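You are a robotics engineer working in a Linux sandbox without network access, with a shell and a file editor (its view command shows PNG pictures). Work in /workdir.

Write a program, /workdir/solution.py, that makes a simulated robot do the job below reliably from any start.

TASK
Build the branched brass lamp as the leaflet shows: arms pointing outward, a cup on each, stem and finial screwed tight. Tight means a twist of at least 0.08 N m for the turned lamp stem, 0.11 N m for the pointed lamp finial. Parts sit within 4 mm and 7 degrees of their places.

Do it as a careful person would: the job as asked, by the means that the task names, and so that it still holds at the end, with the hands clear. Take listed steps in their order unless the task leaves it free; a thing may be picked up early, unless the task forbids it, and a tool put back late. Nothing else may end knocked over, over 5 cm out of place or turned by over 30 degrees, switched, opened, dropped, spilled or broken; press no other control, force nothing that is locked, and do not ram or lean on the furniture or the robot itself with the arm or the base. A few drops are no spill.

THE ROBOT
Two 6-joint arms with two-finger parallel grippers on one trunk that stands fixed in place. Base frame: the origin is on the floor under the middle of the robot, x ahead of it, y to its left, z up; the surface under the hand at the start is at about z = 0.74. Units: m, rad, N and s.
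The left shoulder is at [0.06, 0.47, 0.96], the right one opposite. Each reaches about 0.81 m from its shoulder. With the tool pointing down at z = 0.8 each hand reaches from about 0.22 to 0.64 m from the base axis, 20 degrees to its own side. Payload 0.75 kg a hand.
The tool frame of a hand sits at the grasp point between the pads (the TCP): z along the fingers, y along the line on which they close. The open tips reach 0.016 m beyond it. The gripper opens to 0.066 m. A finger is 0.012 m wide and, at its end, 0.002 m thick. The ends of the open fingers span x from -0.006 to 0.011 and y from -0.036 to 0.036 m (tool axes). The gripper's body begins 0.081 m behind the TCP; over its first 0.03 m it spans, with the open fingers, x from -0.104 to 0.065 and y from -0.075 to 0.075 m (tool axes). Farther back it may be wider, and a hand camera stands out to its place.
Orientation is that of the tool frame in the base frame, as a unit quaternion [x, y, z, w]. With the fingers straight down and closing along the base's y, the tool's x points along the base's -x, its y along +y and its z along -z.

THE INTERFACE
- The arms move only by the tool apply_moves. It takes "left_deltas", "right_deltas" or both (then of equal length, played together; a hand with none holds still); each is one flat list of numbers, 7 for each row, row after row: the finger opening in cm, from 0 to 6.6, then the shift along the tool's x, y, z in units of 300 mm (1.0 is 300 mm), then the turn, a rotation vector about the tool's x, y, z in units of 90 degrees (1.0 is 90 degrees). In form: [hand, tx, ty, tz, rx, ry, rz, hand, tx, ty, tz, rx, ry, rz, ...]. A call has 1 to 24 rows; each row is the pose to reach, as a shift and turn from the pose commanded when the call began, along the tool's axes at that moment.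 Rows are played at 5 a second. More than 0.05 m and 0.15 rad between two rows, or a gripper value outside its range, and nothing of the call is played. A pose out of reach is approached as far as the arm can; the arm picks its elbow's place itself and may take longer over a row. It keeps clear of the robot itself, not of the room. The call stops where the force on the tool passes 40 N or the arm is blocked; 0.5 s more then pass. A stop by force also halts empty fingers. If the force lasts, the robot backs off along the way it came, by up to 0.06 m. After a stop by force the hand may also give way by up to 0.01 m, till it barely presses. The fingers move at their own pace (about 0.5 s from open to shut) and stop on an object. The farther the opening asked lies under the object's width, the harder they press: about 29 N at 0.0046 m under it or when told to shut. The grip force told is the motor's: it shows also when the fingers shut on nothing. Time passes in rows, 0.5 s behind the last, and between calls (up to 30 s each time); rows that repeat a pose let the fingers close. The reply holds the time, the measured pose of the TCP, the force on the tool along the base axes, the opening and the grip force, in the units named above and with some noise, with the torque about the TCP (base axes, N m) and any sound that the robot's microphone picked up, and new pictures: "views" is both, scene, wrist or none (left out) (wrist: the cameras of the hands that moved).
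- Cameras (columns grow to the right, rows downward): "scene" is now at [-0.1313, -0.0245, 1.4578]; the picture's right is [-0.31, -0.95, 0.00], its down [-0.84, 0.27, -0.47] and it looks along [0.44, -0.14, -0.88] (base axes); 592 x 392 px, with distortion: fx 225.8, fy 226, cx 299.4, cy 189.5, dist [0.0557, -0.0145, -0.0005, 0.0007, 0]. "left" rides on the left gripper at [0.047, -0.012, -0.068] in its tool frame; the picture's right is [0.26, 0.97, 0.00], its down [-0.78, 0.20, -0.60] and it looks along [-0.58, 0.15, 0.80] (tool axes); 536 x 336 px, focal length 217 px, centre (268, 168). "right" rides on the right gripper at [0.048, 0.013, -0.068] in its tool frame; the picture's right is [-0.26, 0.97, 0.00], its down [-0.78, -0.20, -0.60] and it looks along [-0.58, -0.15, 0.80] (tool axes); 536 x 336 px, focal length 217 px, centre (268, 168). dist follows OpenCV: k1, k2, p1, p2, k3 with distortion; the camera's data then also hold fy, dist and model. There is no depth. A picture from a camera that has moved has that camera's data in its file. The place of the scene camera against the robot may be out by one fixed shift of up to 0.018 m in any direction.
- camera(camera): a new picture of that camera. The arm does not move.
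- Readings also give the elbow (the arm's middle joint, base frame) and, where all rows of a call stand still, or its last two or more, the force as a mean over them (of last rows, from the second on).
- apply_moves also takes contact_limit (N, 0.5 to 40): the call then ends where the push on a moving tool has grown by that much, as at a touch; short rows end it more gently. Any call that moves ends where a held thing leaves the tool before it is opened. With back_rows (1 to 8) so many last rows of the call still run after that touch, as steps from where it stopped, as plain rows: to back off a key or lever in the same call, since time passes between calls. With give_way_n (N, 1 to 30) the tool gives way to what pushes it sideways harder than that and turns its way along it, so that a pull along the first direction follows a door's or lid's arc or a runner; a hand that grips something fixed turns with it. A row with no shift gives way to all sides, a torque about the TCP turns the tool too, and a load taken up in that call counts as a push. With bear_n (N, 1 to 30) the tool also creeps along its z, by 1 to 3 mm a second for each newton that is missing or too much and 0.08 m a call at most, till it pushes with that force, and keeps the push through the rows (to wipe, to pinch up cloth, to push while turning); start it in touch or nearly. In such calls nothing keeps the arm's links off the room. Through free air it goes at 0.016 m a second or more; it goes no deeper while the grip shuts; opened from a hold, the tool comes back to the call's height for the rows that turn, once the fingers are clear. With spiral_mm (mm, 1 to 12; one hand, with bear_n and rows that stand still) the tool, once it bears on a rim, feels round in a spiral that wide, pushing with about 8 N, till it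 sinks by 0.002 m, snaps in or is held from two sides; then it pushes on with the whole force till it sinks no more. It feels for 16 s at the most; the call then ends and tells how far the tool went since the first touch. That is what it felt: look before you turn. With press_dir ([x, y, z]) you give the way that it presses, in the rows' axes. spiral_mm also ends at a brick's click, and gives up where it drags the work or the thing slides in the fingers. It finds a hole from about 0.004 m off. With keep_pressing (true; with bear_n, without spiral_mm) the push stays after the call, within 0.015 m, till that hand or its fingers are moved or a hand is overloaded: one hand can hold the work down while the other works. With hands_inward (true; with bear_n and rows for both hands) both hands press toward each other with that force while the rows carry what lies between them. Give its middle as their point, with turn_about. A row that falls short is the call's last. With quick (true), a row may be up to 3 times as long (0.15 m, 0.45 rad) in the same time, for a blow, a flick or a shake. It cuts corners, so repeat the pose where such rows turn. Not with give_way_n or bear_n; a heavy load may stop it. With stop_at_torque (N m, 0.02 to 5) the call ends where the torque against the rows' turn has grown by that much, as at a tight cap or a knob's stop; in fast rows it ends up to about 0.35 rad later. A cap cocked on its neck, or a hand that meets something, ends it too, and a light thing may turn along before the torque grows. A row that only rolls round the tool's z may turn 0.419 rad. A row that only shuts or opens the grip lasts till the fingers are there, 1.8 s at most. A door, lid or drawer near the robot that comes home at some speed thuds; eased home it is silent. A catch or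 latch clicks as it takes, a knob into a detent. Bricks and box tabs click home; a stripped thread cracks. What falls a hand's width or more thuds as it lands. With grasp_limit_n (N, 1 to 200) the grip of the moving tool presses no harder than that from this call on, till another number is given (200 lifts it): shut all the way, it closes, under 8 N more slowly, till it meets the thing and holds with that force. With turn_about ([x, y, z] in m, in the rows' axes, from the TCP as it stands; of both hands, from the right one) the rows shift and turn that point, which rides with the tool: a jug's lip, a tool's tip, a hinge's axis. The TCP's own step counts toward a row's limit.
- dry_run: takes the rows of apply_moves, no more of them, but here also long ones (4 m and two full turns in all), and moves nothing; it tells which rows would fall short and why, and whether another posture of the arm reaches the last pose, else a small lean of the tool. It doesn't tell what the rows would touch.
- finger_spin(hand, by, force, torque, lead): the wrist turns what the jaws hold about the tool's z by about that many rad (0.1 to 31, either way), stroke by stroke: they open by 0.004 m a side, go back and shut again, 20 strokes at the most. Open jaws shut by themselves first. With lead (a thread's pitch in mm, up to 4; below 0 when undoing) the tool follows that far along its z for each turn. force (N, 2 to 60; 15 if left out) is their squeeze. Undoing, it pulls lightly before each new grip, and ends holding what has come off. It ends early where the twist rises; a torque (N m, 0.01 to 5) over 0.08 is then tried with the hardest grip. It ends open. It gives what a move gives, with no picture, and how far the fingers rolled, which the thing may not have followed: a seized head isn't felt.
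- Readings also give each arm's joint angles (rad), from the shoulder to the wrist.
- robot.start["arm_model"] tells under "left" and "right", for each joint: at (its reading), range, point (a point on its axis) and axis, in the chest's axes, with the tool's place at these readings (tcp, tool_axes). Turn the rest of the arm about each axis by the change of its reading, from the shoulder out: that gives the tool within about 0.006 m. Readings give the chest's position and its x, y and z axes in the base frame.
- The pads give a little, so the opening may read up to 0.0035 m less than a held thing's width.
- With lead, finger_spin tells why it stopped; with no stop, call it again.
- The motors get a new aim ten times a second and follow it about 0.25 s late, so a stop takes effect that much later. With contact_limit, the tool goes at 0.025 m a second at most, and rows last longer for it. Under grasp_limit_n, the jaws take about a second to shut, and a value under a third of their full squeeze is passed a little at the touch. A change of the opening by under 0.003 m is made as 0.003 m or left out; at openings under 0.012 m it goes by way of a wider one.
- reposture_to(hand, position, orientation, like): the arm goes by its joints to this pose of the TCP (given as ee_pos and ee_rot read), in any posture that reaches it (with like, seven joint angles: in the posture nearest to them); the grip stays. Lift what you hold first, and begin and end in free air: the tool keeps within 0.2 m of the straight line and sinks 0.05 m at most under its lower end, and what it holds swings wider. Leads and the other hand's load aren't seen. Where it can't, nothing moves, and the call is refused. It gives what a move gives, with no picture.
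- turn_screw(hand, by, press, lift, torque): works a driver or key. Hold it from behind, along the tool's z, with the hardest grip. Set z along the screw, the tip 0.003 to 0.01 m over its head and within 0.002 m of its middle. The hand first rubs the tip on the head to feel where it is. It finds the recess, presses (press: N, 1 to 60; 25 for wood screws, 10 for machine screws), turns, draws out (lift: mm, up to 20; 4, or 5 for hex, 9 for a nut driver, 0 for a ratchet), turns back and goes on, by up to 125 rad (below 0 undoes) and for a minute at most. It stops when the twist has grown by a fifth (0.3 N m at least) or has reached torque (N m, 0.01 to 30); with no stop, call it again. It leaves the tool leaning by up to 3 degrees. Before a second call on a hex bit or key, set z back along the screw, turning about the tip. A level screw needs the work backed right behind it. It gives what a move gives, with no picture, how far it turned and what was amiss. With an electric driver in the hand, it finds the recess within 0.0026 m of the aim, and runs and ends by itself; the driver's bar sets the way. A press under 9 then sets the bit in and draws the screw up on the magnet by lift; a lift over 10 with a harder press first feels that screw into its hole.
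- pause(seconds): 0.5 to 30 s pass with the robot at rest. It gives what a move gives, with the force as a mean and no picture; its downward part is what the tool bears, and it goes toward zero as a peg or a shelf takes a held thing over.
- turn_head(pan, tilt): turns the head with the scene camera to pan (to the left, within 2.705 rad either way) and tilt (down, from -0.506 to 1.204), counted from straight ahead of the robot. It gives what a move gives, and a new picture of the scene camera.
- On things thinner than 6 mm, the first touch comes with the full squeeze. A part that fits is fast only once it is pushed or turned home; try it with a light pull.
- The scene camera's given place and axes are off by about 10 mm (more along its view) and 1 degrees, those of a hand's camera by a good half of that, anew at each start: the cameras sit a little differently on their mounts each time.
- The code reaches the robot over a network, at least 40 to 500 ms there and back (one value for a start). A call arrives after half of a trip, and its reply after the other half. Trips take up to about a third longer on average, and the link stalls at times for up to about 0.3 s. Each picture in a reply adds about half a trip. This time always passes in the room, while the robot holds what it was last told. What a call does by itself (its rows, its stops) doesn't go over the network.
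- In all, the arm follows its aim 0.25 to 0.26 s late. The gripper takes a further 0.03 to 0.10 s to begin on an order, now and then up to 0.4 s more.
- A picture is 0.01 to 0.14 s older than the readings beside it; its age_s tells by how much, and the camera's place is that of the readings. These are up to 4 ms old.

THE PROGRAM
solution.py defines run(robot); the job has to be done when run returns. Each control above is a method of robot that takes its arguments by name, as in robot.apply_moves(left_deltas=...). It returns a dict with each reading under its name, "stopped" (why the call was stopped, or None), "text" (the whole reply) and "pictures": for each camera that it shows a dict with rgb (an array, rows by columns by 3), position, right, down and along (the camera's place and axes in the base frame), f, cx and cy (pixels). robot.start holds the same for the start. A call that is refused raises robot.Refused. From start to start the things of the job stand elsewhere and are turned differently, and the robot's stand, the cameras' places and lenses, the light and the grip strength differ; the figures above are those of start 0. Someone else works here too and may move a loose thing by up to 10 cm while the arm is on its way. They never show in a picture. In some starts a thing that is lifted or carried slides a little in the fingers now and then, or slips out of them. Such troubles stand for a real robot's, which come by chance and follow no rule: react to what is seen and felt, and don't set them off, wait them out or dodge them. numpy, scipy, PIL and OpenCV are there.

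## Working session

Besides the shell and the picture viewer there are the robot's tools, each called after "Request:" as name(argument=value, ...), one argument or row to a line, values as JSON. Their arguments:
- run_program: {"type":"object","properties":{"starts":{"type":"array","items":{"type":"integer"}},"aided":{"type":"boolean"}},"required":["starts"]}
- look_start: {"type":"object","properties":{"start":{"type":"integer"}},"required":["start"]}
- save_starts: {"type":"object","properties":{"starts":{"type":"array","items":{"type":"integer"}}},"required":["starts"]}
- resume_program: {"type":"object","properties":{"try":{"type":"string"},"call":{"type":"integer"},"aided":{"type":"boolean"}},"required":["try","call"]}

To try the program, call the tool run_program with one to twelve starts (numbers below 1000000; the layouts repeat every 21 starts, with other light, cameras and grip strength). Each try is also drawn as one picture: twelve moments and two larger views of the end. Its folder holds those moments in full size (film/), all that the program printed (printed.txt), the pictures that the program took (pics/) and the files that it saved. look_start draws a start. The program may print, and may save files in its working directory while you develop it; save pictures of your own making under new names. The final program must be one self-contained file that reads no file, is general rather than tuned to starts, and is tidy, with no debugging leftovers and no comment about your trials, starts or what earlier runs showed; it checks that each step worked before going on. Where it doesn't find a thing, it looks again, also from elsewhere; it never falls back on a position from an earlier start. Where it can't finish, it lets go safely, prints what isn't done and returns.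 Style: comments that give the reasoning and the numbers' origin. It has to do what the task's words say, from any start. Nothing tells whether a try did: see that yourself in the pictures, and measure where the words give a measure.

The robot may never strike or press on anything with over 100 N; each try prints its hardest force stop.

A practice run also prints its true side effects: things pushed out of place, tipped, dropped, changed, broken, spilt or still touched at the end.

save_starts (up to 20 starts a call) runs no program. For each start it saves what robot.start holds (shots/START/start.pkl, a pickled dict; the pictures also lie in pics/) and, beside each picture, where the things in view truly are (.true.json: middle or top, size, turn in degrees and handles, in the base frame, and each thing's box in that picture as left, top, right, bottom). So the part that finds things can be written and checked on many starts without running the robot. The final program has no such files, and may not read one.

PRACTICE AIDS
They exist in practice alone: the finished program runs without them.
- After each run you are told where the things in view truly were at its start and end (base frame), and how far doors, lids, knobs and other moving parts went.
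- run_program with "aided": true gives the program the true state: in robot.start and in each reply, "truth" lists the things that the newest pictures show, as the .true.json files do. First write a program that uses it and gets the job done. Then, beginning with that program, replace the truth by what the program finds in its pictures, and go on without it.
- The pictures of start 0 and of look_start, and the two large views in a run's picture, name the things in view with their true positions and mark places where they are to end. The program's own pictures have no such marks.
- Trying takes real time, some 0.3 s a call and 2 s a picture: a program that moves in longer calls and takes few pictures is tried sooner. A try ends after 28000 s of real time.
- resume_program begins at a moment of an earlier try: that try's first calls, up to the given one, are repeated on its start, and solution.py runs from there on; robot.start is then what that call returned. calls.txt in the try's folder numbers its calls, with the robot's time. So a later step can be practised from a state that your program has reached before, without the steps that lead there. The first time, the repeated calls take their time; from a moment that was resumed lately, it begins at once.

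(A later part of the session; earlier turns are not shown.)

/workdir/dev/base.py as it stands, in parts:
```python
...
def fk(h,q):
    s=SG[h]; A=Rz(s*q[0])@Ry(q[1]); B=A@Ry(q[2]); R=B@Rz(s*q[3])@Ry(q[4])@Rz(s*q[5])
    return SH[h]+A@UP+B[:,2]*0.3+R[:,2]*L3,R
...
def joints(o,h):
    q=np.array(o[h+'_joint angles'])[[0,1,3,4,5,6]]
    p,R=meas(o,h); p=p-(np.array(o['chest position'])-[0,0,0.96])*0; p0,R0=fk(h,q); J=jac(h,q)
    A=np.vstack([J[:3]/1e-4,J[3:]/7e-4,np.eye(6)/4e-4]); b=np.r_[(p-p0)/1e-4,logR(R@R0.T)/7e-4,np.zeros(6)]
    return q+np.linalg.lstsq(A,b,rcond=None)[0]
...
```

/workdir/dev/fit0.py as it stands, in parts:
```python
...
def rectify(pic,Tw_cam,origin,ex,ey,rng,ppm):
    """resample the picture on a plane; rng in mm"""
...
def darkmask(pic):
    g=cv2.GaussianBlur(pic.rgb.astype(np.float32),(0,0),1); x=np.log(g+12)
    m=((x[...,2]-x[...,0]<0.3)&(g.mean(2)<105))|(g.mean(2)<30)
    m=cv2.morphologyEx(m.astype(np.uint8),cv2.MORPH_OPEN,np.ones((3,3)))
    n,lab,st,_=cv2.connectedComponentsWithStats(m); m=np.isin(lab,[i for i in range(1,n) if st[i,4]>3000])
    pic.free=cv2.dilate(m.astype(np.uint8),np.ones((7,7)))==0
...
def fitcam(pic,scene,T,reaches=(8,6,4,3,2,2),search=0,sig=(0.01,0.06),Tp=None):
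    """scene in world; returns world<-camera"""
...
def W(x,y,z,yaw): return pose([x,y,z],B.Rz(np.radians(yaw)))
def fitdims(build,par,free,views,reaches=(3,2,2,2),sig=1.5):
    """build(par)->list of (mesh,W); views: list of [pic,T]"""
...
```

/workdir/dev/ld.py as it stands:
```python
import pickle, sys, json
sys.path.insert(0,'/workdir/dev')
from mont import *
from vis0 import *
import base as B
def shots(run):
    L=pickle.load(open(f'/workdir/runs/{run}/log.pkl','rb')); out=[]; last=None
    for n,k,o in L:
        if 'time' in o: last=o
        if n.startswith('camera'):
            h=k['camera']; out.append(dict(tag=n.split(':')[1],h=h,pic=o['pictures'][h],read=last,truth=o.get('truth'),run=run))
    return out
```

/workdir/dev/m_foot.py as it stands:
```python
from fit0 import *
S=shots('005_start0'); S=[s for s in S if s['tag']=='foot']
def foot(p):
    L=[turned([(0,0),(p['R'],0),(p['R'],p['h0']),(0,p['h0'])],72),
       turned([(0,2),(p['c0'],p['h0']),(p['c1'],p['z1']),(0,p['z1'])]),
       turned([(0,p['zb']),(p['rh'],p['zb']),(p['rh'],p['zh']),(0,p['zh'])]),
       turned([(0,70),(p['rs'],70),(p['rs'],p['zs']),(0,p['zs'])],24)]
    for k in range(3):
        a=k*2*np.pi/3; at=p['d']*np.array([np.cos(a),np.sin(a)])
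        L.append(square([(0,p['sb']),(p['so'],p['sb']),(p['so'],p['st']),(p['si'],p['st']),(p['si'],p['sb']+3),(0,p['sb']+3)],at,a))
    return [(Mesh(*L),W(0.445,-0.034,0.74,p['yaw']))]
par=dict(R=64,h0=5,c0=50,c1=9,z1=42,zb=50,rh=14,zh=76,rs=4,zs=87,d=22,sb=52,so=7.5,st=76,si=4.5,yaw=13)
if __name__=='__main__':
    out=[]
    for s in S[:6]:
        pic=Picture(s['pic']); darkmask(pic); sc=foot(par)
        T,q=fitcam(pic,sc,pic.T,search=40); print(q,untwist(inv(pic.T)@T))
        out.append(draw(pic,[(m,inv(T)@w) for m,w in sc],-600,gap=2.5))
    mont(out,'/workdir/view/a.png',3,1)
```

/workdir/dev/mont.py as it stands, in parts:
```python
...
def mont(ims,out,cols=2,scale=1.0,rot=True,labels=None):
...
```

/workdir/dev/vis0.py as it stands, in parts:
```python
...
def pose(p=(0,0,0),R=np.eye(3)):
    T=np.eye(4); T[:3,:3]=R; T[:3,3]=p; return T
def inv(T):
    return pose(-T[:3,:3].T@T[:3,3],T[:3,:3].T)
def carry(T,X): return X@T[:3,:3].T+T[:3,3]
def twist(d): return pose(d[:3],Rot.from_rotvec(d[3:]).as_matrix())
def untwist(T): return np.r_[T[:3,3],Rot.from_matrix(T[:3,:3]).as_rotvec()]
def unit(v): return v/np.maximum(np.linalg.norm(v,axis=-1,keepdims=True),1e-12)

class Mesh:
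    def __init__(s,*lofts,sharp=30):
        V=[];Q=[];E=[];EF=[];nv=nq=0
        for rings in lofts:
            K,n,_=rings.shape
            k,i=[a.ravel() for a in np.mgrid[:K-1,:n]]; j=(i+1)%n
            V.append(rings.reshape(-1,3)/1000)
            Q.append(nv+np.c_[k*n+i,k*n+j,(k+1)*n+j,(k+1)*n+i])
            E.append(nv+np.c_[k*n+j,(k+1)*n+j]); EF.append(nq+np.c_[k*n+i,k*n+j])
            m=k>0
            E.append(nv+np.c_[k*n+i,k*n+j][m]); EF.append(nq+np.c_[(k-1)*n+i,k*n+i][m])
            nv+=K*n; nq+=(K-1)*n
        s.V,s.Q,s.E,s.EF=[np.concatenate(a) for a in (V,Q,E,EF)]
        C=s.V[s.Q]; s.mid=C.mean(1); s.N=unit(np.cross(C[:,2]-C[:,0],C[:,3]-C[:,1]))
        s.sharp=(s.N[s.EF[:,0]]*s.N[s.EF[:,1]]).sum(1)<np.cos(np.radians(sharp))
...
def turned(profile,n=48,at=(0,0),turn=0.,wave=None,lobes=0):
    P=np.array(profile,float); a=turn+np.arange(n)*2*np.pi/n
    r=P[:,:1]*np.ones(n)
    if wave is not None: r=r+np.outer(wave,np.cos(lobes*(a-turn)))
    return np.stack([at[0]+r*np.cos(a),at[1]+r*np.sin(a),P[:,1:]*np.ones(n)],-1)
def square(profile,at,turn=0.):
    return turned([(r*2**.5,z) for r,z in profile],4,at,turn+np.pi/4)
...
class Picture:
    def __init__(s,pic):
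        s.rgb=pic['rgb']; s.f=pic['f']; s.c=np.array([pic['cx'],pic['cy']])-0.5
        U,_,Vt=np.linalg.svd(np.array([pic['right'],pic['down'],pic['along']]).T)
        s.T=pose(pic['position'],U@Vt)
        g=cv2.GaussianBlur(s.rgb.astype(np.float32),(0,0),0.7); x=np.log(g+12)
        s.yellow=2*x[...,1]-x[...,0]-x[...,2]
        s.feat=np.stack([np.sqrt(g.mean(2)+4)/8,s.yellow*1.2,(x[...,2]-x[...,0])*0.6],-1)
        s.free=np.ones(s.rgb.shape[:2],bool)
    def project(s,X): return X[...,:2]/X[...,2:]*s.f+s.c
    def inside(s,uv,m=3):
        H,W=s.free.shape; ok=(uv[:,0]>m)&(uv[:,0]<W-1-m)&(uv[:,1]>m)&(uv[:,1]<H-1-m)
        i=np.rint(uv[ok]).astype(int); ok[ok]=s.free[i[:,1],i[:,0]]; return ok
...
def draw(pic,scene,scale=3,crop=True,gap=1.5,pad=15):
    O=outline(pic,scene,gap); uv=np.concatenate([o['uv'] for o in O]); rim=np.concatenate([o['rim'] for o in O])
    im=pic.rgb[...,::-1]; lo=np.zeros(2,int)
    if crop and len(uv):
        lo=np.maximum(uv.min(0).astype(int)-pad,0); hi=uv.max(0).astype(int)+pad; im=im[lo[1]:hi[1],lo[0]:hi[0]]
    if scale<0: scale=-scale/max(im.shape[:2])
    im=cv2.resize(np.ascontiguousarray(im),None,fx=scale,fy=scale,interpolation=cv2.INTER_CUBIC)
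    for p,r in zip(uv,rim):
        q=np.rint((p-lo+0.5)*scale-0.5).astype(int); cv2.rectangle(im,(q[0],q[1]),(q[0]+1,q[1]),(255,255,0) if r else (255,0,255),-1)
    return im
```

View /workdir/view/a.png

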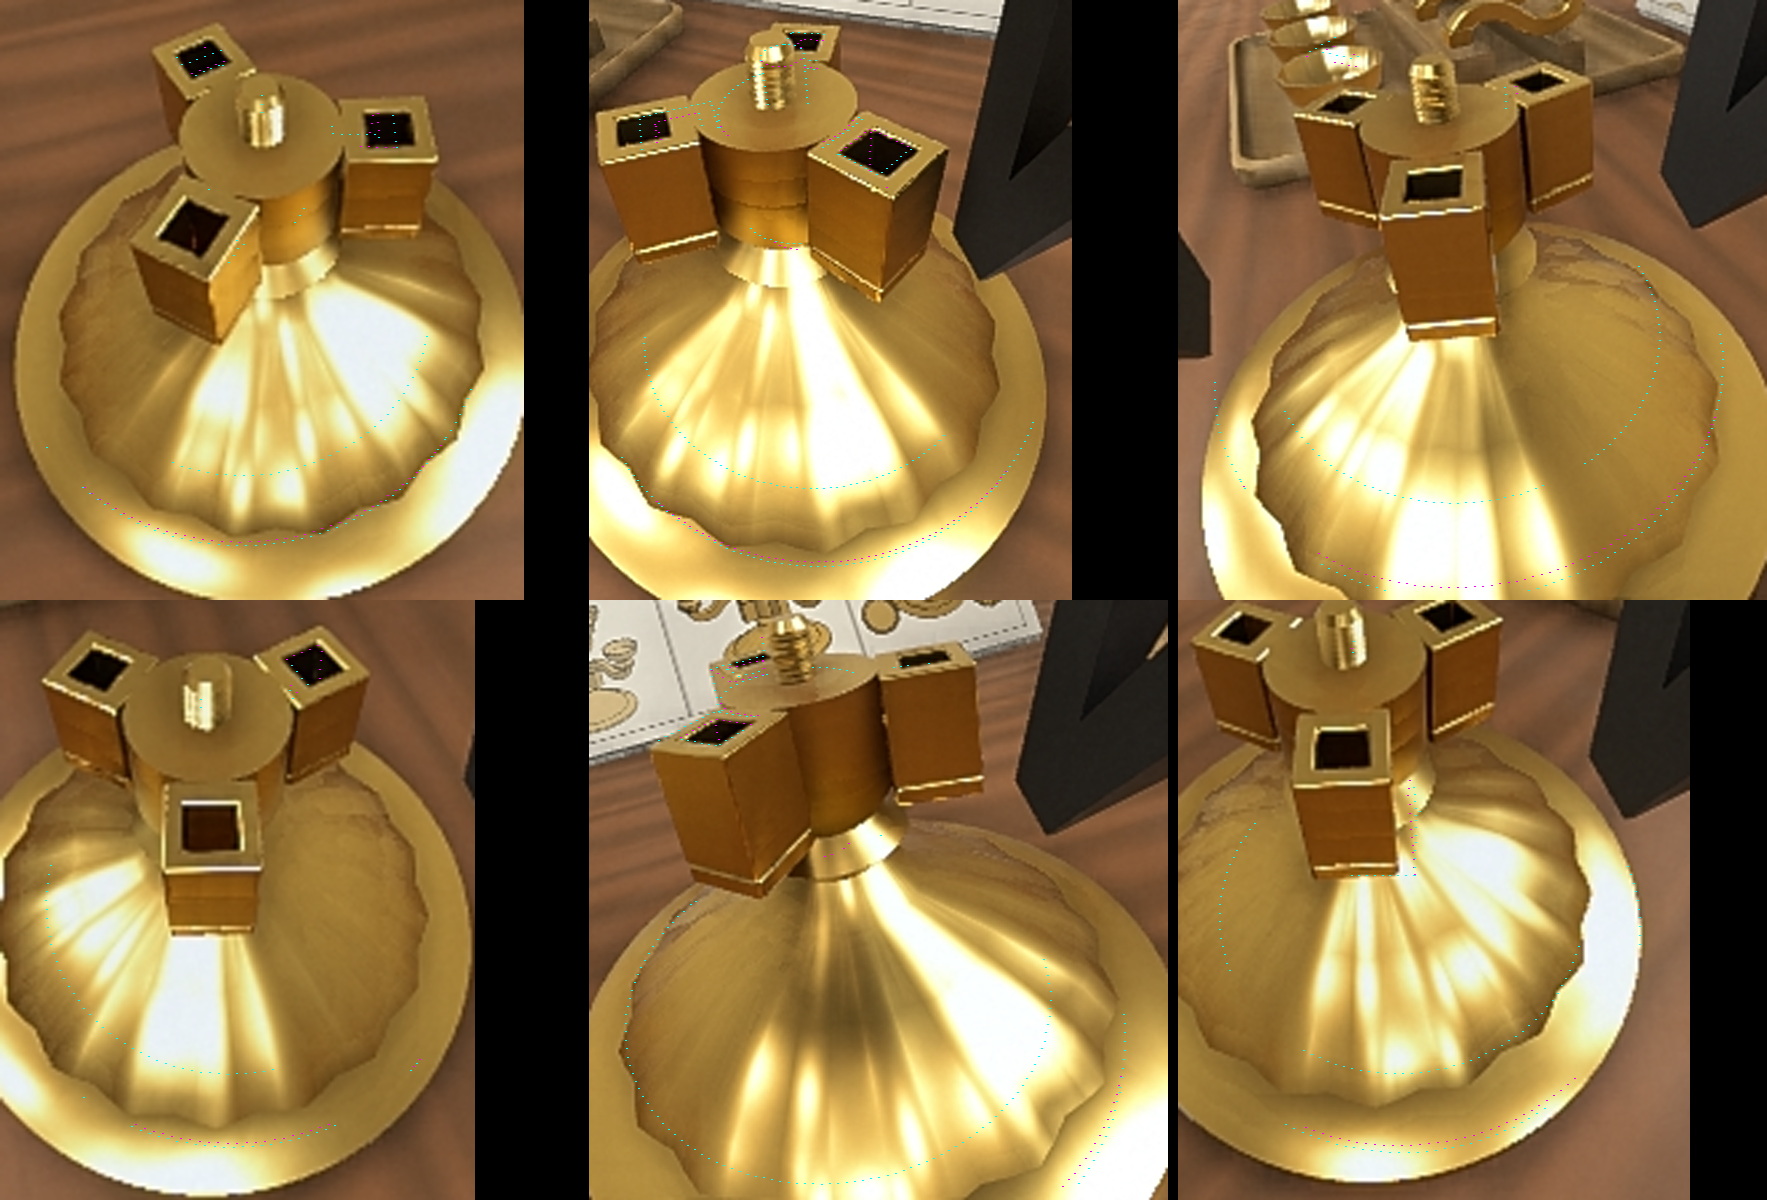

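```bash
cd /workdir/dev; sed -i 's/cv2.rectangle(im,(q\[0\],q\[1\]),(q\[0\]+1,q\[1\]),(255,255,0) if r else (255,0,255),-1)/cv2.circle(im,(q[0],q[1]),1,(255,255,0) if r else (255,0,128),-1)/' vis0.py
cat > t1.py <<'E'
from m_foot import *
data=[]
for s in S:
    pic=Picture(s['pic']); darkmask(pic)
    g=pic.rgb.astype(float).mean(2)
    m=((pic.yellow>0.3)|(g>200)).astype(np.uint8)
    m=cv2.morphologyEx(m,cv2.MORPH_OPEN,np.ones((3,3)))
    c=pic.project(carry(inv(pic.T),np.array([0.445,-0.034,0.76]))).astype(int)
    n,lab=cv2.connectedComponents(m); m=(lab==lab[c[1],c[0]]).astype(np.uint8)
    cn=max(cv2.findContours(m,cv2.RETR_EXTERNAL,cv2.CHAIN_APPROX_NONE)[0],key=len)[:,0].astype(float)
    cn=cn[pic.inside(cn,4)]
    n,lab,st,ce=cv2.connectedComponentsWithStats((g<25).astype(np.uint8))
    holes=[ce[i] for i in range(1,n) if 6<st[i,4]<400 and np.linalg.norm(ce[i]-pic.project(carry(inv(pic.T),np.array([0.445,-0.034,0.816]))))<75 and pic.free[int(ce[i][1]),int(ce[i][0])]]
    top=pic.project(carry(inv(pic.T),np.array([0.445,-0.034,0.755])))
    cn=cn[cn[:,1]<top[1]+5]
    data.append((pic,cn[::4],np.array(holes).reshape(-1,2))); print(len(cn),np.round(holes,1).tolist())
def res(x):
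    d,st,yaw=x[:3]; r=[]
    Hs=np.array([[0.445+d*np.cos(yaw+k*2.0944),-0.034+d*np.sin(yaw+k*2.0944),0.74+st] for k in range(3)])
    for i,(pic,cn,holes) in enumerate(data):
        e=x[3+6*i:9+6*i]; T=pic.T@twist(e)
        ray=np.c_[(cn-pic.c)/pic.f,np.ones(len(cn))]@T[:3,:3].T; P=T[:3,3]+ray*((0.743-T[2,3])/ray[:,2])[:,None]
        r+=[(np.hypot(P[:,0]-0.445,P[:,1]+0.034)-0.064)*1e3*0.5,e/[0.01,0.01,0.01,0.05,0.05,0.05]]
        uv=pic.project(carry(inv(T),Hs))
        for h in holes: r.append((uv-h)[np.linalg.norm(uv-h,axis=1).argmin()])
    return np.concatenate(r)
x=np.r_[0.024,0.076,0.23,np.zeros(6*len(data))]
for fs in (10,2,0.7): x=least_squares(res,x,loss='soft_l1',f_scale=fs,x_scale=0.01,max_nfev=30).x
print(x[:3]); print(x[3:].reshape(-1,6)*[1e3,1e3,1e3,57.3,57.3,57.3])
par.update(d=x[0]*1e3,st=x[1]*1e3,zh=x[1]*1e3,yaw=np.degrees(x[2]),rh=16,so=8)
out=[]; V=[]
for i,(pic,cn,holes) in enumerate(data):
    T=pic.T@twist(x[3+6*i:9+6*i]); V.append([pic,T])
    out.append(draw(pic,[(m,inv(T)@w) for m,w in foot(par)],-450,gap=2.5))
pickle.dump(V,open('footviews.pkl','wb'))
mont(out,'/workdir/view/a.png',4,1)
E
time python3 t1.py
```

```text
0 [[235.2, 182.0], [291.5, 203.6]]
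0 [[224.8, 190.9], [326.2, 201.2], [256.5, 238.8]]
72 [[239.0, 190.0]]
0 [[239.7, 191.7]]
75 [[305.1, 174.9], [228.4, 202.2], [292.5, 201.7]]
28 [[307.5, 198.7]]
0 [[297.4, 179.5], [246.6, 187.8], [279.2, 208.3]]
0 [[268.5, 194.6]]
0 [[271.8, 178.1], [228.0, 198.5], [279.2, 215.7]]
49 [[235.1, 216.5]]
0 [[258.7, 209.2], [214.0, 211.0], [248.8, 227.5]]
138 [[240.6, 165.0], [241.0, 190.2]]
[0.0236 0.0831 0.2387]
[[ -0.0531   1.7152   2.4469  -0.7846  -0.1769   2.3104]
 [ -0.0175   3.872    6.3836  -0.9946   1.0688   1.8886]
 [ -1.2038   3.9357   5.8248  -1.0174  -0.5539  -1.0432]
 [ -1.4099   3.678   -0.5924  -0.7112  -0.2973  -0.053 ]
 [  1.2403   4.1642   1.9701   0.0628   0.6472   4.3058]
 [ -1.8735   2.4092   4.5246  -0.1493   0.7926   4.1989]
 [  2.4472   4.1108  -0.9355  -0.2912  -1.054    2.6851]
 [ -1.5294   2.9211  -0.4012  -1.1487  -0.5626   0.0729]
 [  2.3214   1.2778 -19.2803   1.1946   0.2867  -6.581 ]
 [ -5.9542  13.4927  -2.4151   0.3542   0.3572  10.7188]
 [  4.3384  -0.4502 -11.5503   2.1146   2.5127  -4.5458]
 [ -0.069   -5.2576 -14.0121  -5.4229   0.7257  -6.9516]]
real	0m1.772s
user	0m2.778s
sys	0m0.203s
```

View /workdir/view/a.png

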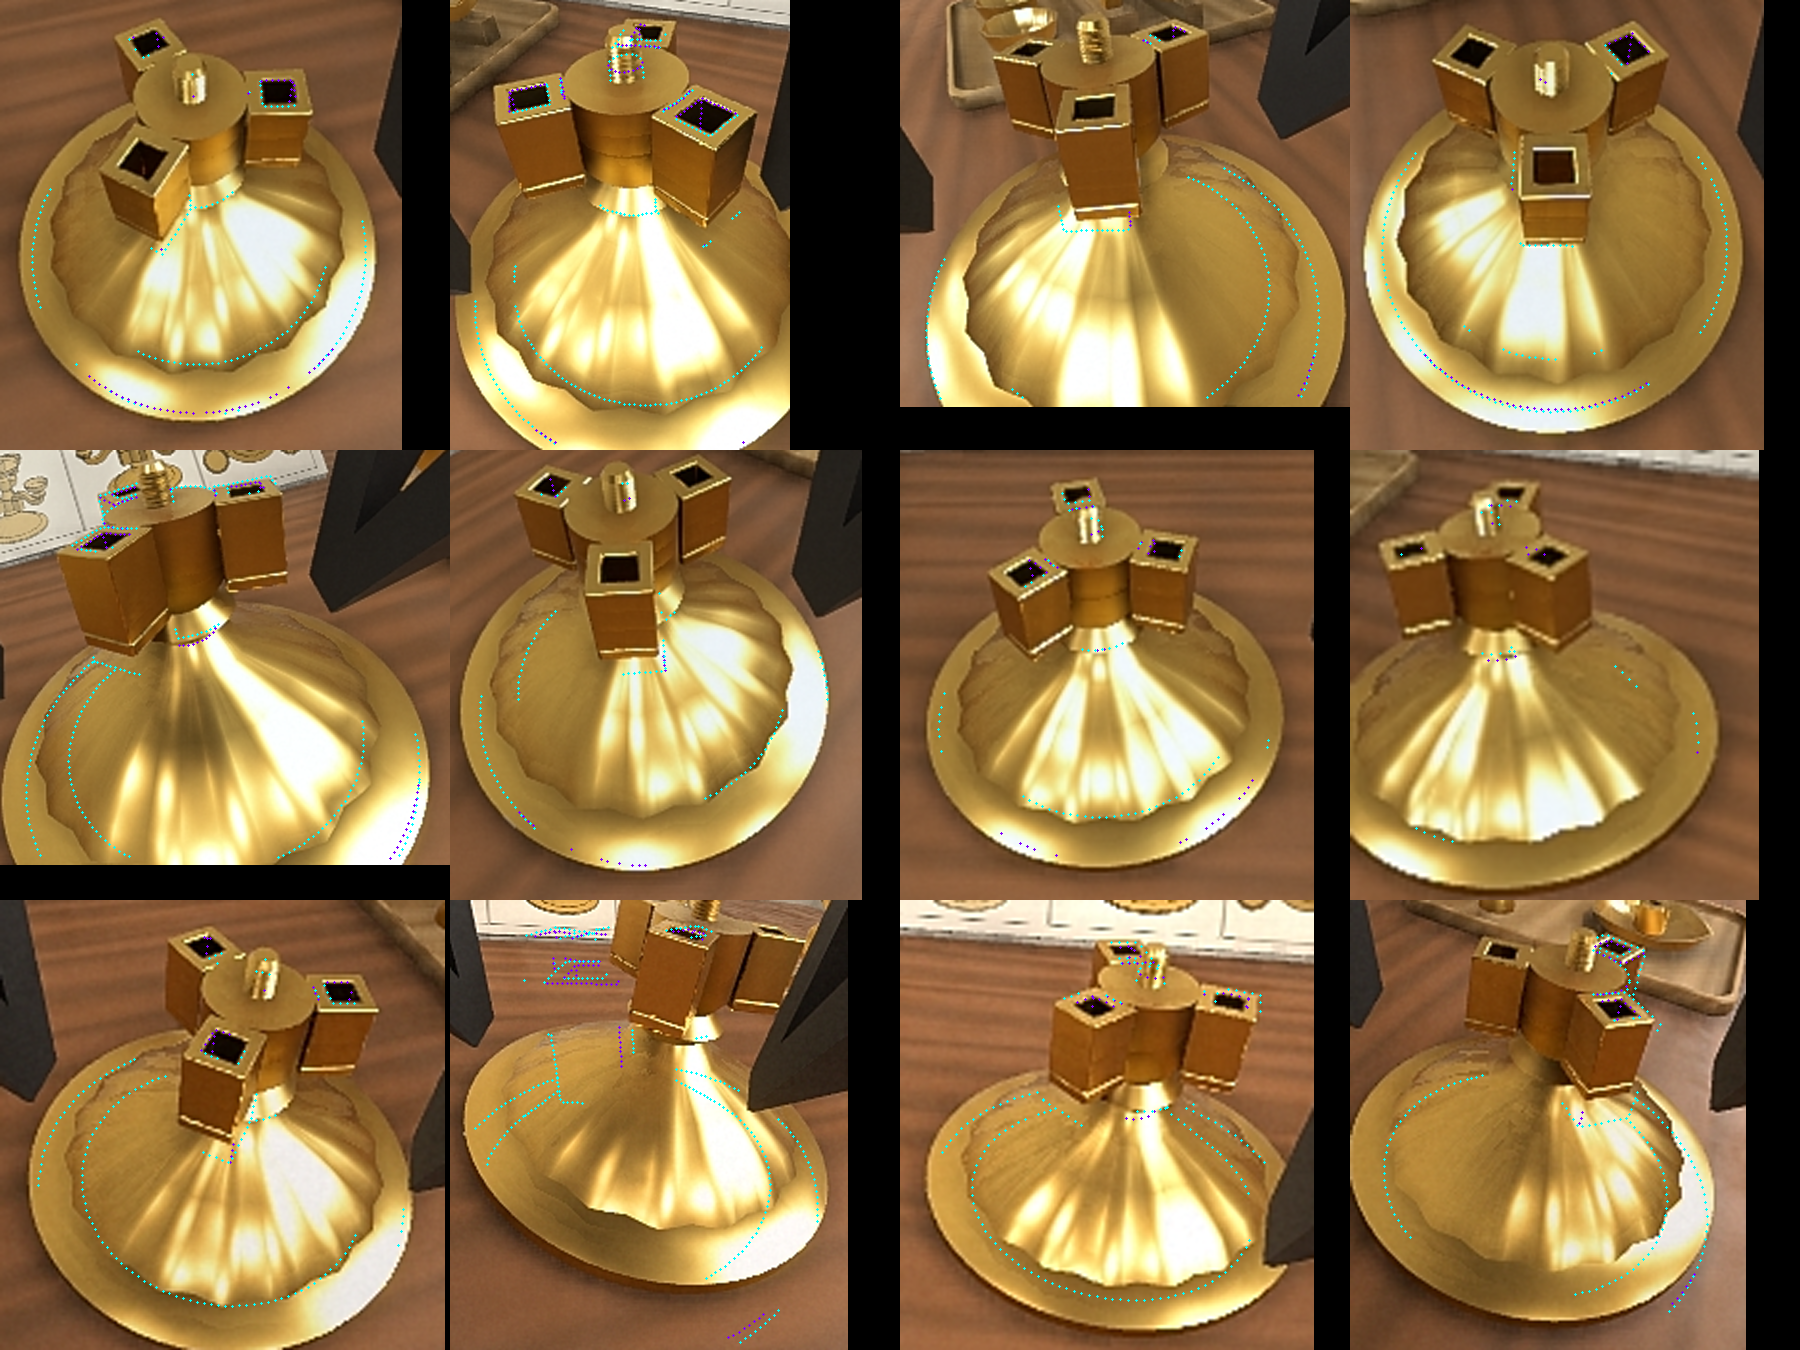

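```bash
cd /workdir/dev; sed -i 's/m=((x\[...,2\]-x\[...,0\]<0.3)/m=((x[...,0]-x[...,2]<0.3)/' fit0.py; sed -i 's/(g<25)/(g<33)/' t1.py; python3 t1.py
```

```text
274 [[294.0, 152.7], [250.7, 164.5], [234.9, 182.3], [291.5, 203.6]]
292 [[296.1, 180.2], [224.9, 191.0], [326.4, 201.1], [256.8, 238.9]]
225 [[243.4, 162.5], [277.3, 151.8], [303.4, 163.2], [310.3, 181.8], [239.0, 190.0], [287.6, 246.6]]
0 [[271.2, 141.9], [297.1, 167.8], [245.9, 168.9], [304.7, 190.0], [239.7, 191.7]]
276 [[274.9, 123.1], [244.0, 172.6], [305.0, 174.9], [228.0, 202.3], [292.8, 201.8]]
310 [[275.1, 158.8], [246.5, 177.9], [299.8, 175.1], [307.3, 198.6], [240.5, 203.0], [201.0, 208.4]]
224 [[297.2, 179.5], [246.6, 187.7], [279.2, 208.5]]
198 [[283.3, 170.4], [258.2, 177.8], [295.3, 179.4], [268.3, 194.5]]
233 [[241.2, 181.0], [271.8, 178.0], [228.1, 198.9], [279.2, 215.6]]
396 [[205.4, 199.2], [235.6, 216.7], [190.1, 218.1], [251.1, 235.3]]
193 [[228.2, 201.1], [258.9, 209.1], [214.1, 210.9], [248.6, 227.6]]
353 [[263.2, 139.2], [277.9, 169.4], [241.0, 165.1], [286.8, 188.6], [240.9, 190.2]]
[0.0219 0.076  0.257 ]
[[  0.5778   1.3296  15.7958   0.6382  -0.3719   1.5523]
 [  2.2503   1.3262  15.0263  -0.1407  -0.5586   1.2739]
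 [ -1.1009   1.3382  15.5415  -0.0796  -0.3012   1.2979]
 [ -0.9718   3.6367   0.6216  -0.6317  -0.3329   0.1771]
 [  0.6167  -4.3305   9.4299  -1.9931   0.2191   3.3596]
 [ -0.5145   1.1097  14.0386   1.1144  -0.2081   1.8996]
 [  0.804    2.9427  14.106    0.5951  -0.6123   2.0219]
 [ -0.9181  -1.716   12.2011  -1.2548  -0.3055   2.1961]
 [  0.9721   1.5174  -9.0466   2.9552   0.7892  -7.5617]
 [  2.9784  -9.5529  -8.9099  -2.981    4.791   -8.3235]
 [  3.8982  -3.109   -8.9831   2.9836   2.0636  -8.3417]
 [ -0.2745 -18.4413 -20.1837  -7.9853   1.2122  -9.238 ]]
```

View /workdir/view/a.png

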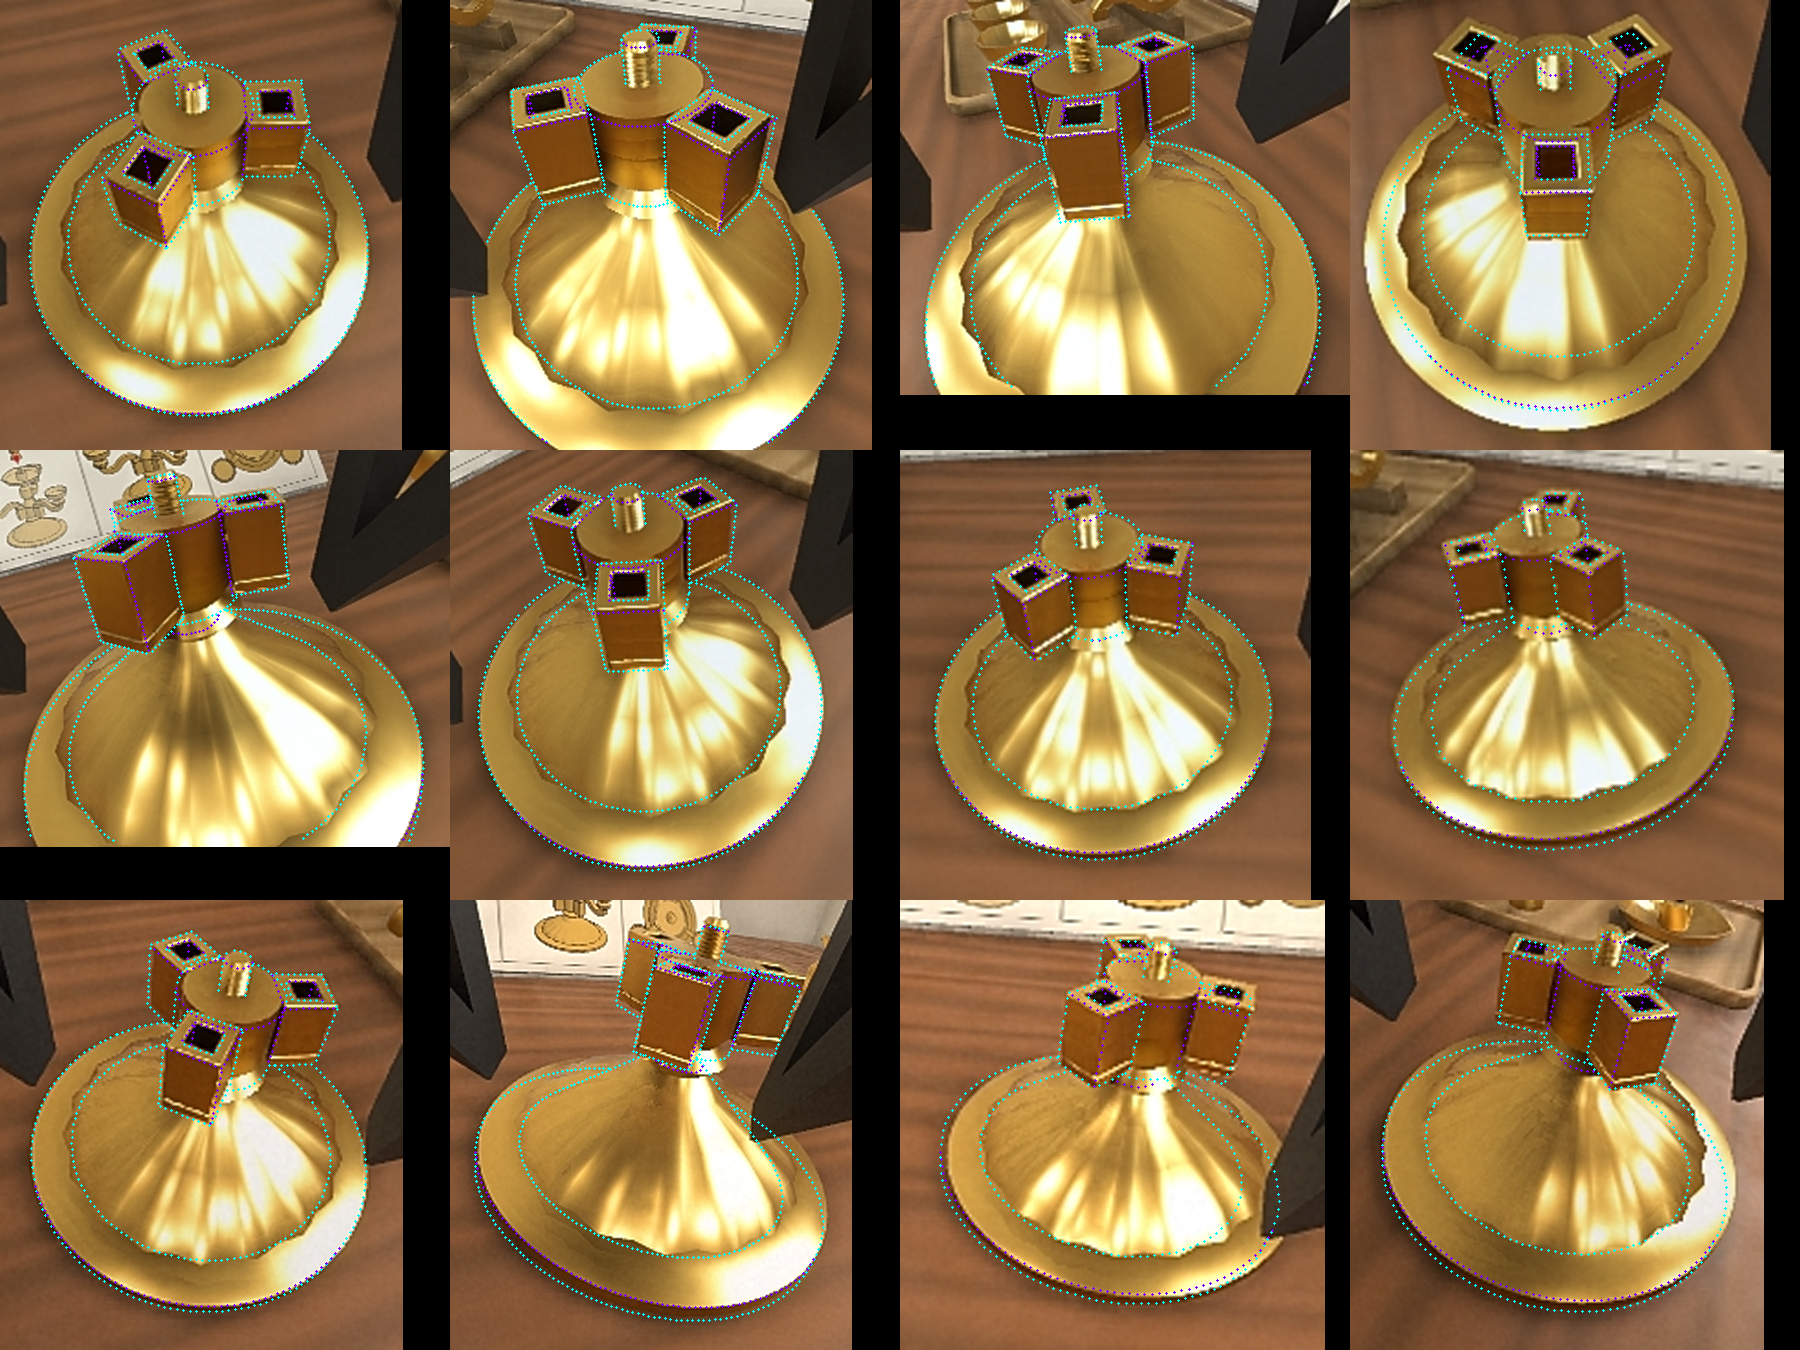

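```bash
cd /workdir/dev; python3 - <<'E'
s=open('vis0.py').read()
s=s.replace("def __init__(s,*lofts,sharp=30):","def __init__(s,*lofts,sharp=30,mute=()):")
s=s.replace("for rings in lofts:","for no,rings in enumerate(list(lofts)+list(mute)):")
s=s.replace("""            E.append(nv+np.c_[k*n+j,(k+1)*n+j]); EF.append(nq+np.c_[k*n+i,k*n+j])
            m=k>0
            E.append(nv+np.c_[k*n+i,k*n+j][m]); EF.append(nq+np.c_[(k-1)*n+i,k*n+i][m])
""","""            if no<len(lofts):
                E.append(nv+np.c_[k*n+j,(k+1)*n+j]); EF.append(nq+np.c_[k*n+i,k*n+j])
                m=k>0
                E.append(nv+np.c_[k*n+i,k*n+j][m]); EF.append(nq+np.c_[(k-1)*n+i,k*n+i][m])
""")
open('vis0.py','w').write(s)
E
cat > m_foot.py <<'E'
from fit0 import *
S=shots('005_start0'); S=[s for s in S if s['tag']=='foot']
def foot(p):
    L=[turned([(0,0),(p['R'],0),(p['R'],p['h0']),(0,p['h0'])],72),
       turned([(0,p['zb']),(p['rh'],p['zb']),(p['rh'],p['zh']),(0,p['zh'])]),
       turned([(0,70),(p['rs'],70),(p['rs'],p['zs']-1),(p['rs']-1,p['zs']),(0,p['zs'])],24,)]
    for k in range(3):
        a=k*2*np.pi/3; at=p['d']*np.array([np.cos(a),np.sin(a)])
        L.append(square([(0,p['sb']),(p['so'],p['sb']),(p['so'],p['st']),(p['si'],p['st']),(p['si'],p['sb']+3),(0,p['sb']+3)],at,a))
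    return [(Mesh(*L,sharp=50,mute=[turned([(0,2),(50,4),(28,24),(10,42),(10,55),(0,55)],24)]),W(0.445,-0.034,0.74,p['yaw']))]
par=dict(R=64,h0=4,zb=53,rh=15,zh=77,rs=4,zs=87,d=22,sb=52,so=7.5,st=76,si=4.5,yaw=14)
if __name__=='__main__':
    V=pickle.load(open('footviews.pkl','rb'))
    V[3][1]=V[3][0].T@inv(V[2][0].T)@V[2][1]
    for v in V: v[1],q=fitcam(v[0],foot(par),v[1],search=10); print(q)
    par=fitdims(foot,par,[k for k in par if k not in('R','yaw')],V,(4,3,3,2,2,2))
    for v in V: v[1],q=fitcam(v[0],foot(par),v[1],search=10); print(q,untwist(inv(v[0].T)@v[1])*[1e3,1e3,1e3,57.3,57.3,57.3])
    par=fitdims(foot,par,[k for k in par if k not in('R','yaw')],V,(3,2,2,2))
    pickle.dump(V,open('footviews2.pkl','wb'))
    mont([draw(V[i][0],[(m,inv(V[i][1])@w) for m,w in foot(par)],-700,gap=2.5,pad=3) for i in (1,4,9,8)],'/workdir/view/a.png',2,1)
E
time python3 m_foot.py
```

```text
0.7973853
0.74967027
0.76311034
0.8107837
0.6635077
0.81405675
0.8024253
0.92389023
0.85300434
0.7435463
0.89012796
0.82268566
h0=3.20(0.10)  zb=52.42(0.17)  rh=14.53(0.03)  zh=74.26(0.12)  rs=3.81(0.05)  zs=85.34(0.15)  d=21.93(0.03)  sb=50.18(0.13)  so=7.52(0.02)  st=73.94(0.12)  si=3.69(0.04)  inl 0.8
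0.90333205 [ 1.8372 -1.7143 16.6669 -0.0503 -0.8392  2.434 ]
0.8558984 [ 3.4783 -0.5816 16.6893 -0.2457 -1.5277  2.4215]
0.8058872 [ 1.54   -0.7025 16.3489  0.0477 -1.8691  2.0766]
0.87214786 [ 3.0895  1.8946 18.5125  0.2368 -2.2241  1.9885]
0.81968933 [ 1.5044 -2.5475 12.3754  0.3497 -0.2577  3.0056]
0.8865987 [-0.0263 -2.2171 14.8134  0.3443 -0.5194  2.8102]
0.8866508 [ 1.3921 -0.1598 15.9798  0.058  -0.7839  2.4247]
0.9205829 [ 1.4169  1.1762 16.2916 -0.0244 -1.0667  2.4499]
0.93030983 [ 1.2021 -0.5365 -7.1953  2.7831  0.7793 -7.342 ]
0.885079 [ 4.2358 -1.7481 -5.2163  1.6378  4.822  -7.037 ]
0.8937439 [-0.1284  1.0042 -2.3492  4.5903  3.8222 -5.5534]
0.9229578 [ -1.8509  -6.9036 -12.4248  -3.129    2.0534  -7.3908]
h0=3.13(0.10)  zb=52.30(0.17)  rh=14.52(0.03)  zh=74.18(0.12)  rs=3.84(0.05)  zs=85.23(0.15)  d=21.87(0.03)  sb=50.14(0.13)  so=7.56(0.02)  st=73.85(0.12)  si=3.68(0.04)  inl 0.8
real	0m5.566s
user	0m9.311s
sys	0m1.191s
```

View /workdir/view/a.png

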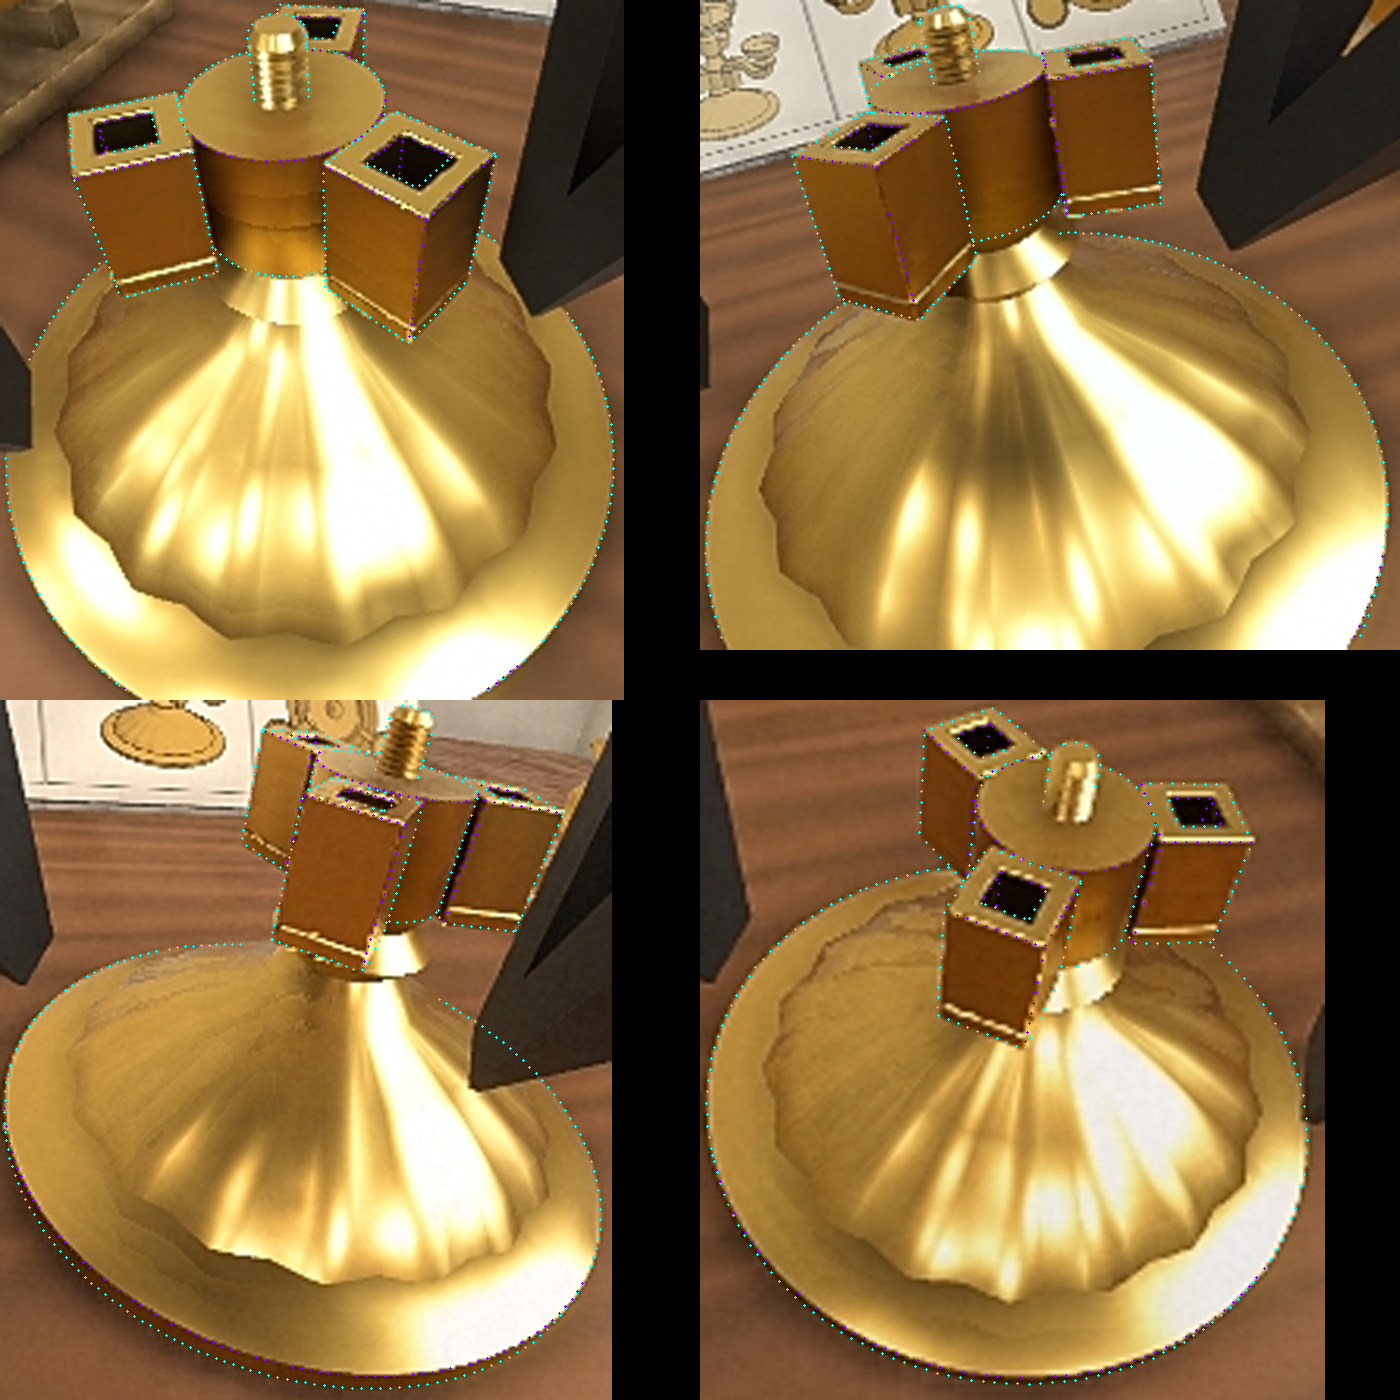

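```bash
cd /workdir/dev; cat > kin0.py <<'E'
from fit0 import *
def mount(s):
    h=s['h']; p,R=B.fk(h,B.joints(s['read'],h)); return inv(pose(p,R))@Picture(s['pic']).T
def pred(s,x):
    h=s['h']
    if 'q' not in s: s['q']=B.joints(s['read'],h); s['M']=mount(s)
    return pose(*B.fk(h,s['q']+x[:6]))@s['M']@twist(x[6:12])
def calib(data,verbose=True):
    def res(x):
        r=[x/np.r_[[0.02]*3,[0.05]*3,[0.007]*3,[0.012]*3]]
        for s,T in data:
            off=pose([0,0,0.12]); r.append(untwist(inv(pred(s,x)@off)@T@off)/np.repeat([0.001,0.007],3))
        return np.concatenate(r)
    o=least_squares(res,np.zeros(12),loss='soft_l1',x_scale=0.01); x=o.x
    if verbose: print('dq deg',np.degrees(x[:6]),'mount',x[6:9]*1e3,np.degrees(x[9:])); print(res(x)[12:].reshape(-1,6)*np.repeat([1,0.4],3))
    return x
if __name__=='__main__':
    S=shots('005_start0'); S=[s for s in S if s['tag']=='foot']
    V=pickle.load(open('footviews2.pkl','rb'))
    X={}
    for h in ('left','right'):
        X[h]=calib([(s,pose([0,0,0.0018])@v[1]) for s,v in zip(S,V) if s['h']==h])
    pickle.dump(X,open('kin0.pkl','wb'))
E
python3 kin0.py
cat > t2.py <<'E'
from kin0 import *
X=pickle.load(open('kin0.pkl','rb')); S=shots('005_start0'); S2=shots('002_start0')
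out=[]
def side(s,o,rng,ppm,ex=None):
    pic=Picture(s['pic']); T=pred(s,X[s['h']]); v=np.array(o)-T[:3,3]
    if ex is None: ex=unit(np.array([v[1],-v[0],0]))
    return rectify(pic,T,o,ex,[0,0,1],rng,ppm)
out.append(side(S[9],[0.543,-0.225,0.745],(-30,30,-10,115),6))
out.append(side(S[11],[0.538,-0.305,0.745],(-25,25,-10,65),10))
out.append(side(S[26],[0.525,0.254,0.745],(-55,55,-5,65),8,[np.cos(0.087),np.sin(0.087),0]))
out.append(side(S2[15],[0.426,0.254,0.745],(-35,35,-10,50),10))
out.append(rectify(Picture(S[13]['pic']),pred(S[13],X['right']),[0.441,-0.259,0.76],[1,0,0],[0,1,0],(-55,55,-55,55),6))
out.append(side(S2[7],[0.441,-0.259,0.745],(-55,55,-30,60),7))
mont(out,'/workdir/view/a.png',2,1,rot=False)
E
python3 t2.py
```

```text
dq deg [-2.4289 -0.3318  0.5746  5.9653  0.4693  1.2498] mount [-5.0032 -4.3073 -7.3881] [-0.2015  0.4241  0.2435]
[[ 0.0653 -0.1475 -0.0493  0.1214  0.1    -0.2276]
 [ 0.2265 -0.1354  0.0741 -0.0595  0.1533  0.1644]
 [-0.1597  0.1889 -0.0442  0.05   -0.2299  0.056 ]
 [-0.2159  0.0203 -0.0853 -0.2271  0.1138  0.0692]]
dq deg [ 0.3418  0.0053  0.4477 -0.3377 -1.1006  3.0234] mount [-1.4578  2.8788 14.0538] [0.456  0.1506 0.3093]
[[-0.1227 -0.4718  0.1533  0.0022  0.1183 -0.2032]
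 [ 0.3052 -0.2778 -0.125  -0.0043 -0.2841  0.1411]
 [ 0.2812  0.1921 -0.4622 -0.323  -0.1586  0.1794]
 [ 0.3834 -0.4369 -0.1964  0.2038 -0.3584 -0.0818]
 [ 0.5356 -0.2702 -0.06   -0.1128  0.337   0.2737]
 [-0.5104 -0.0742  0.1637  0.0836  0.2744 -0.0638]
 [-0.5252  0.5839  0.1682  0.1929  0.2174 -0.217 ]
 [-0.4115  1.2975  0.4964  0.0728 -0.0846  0.0897]]
```

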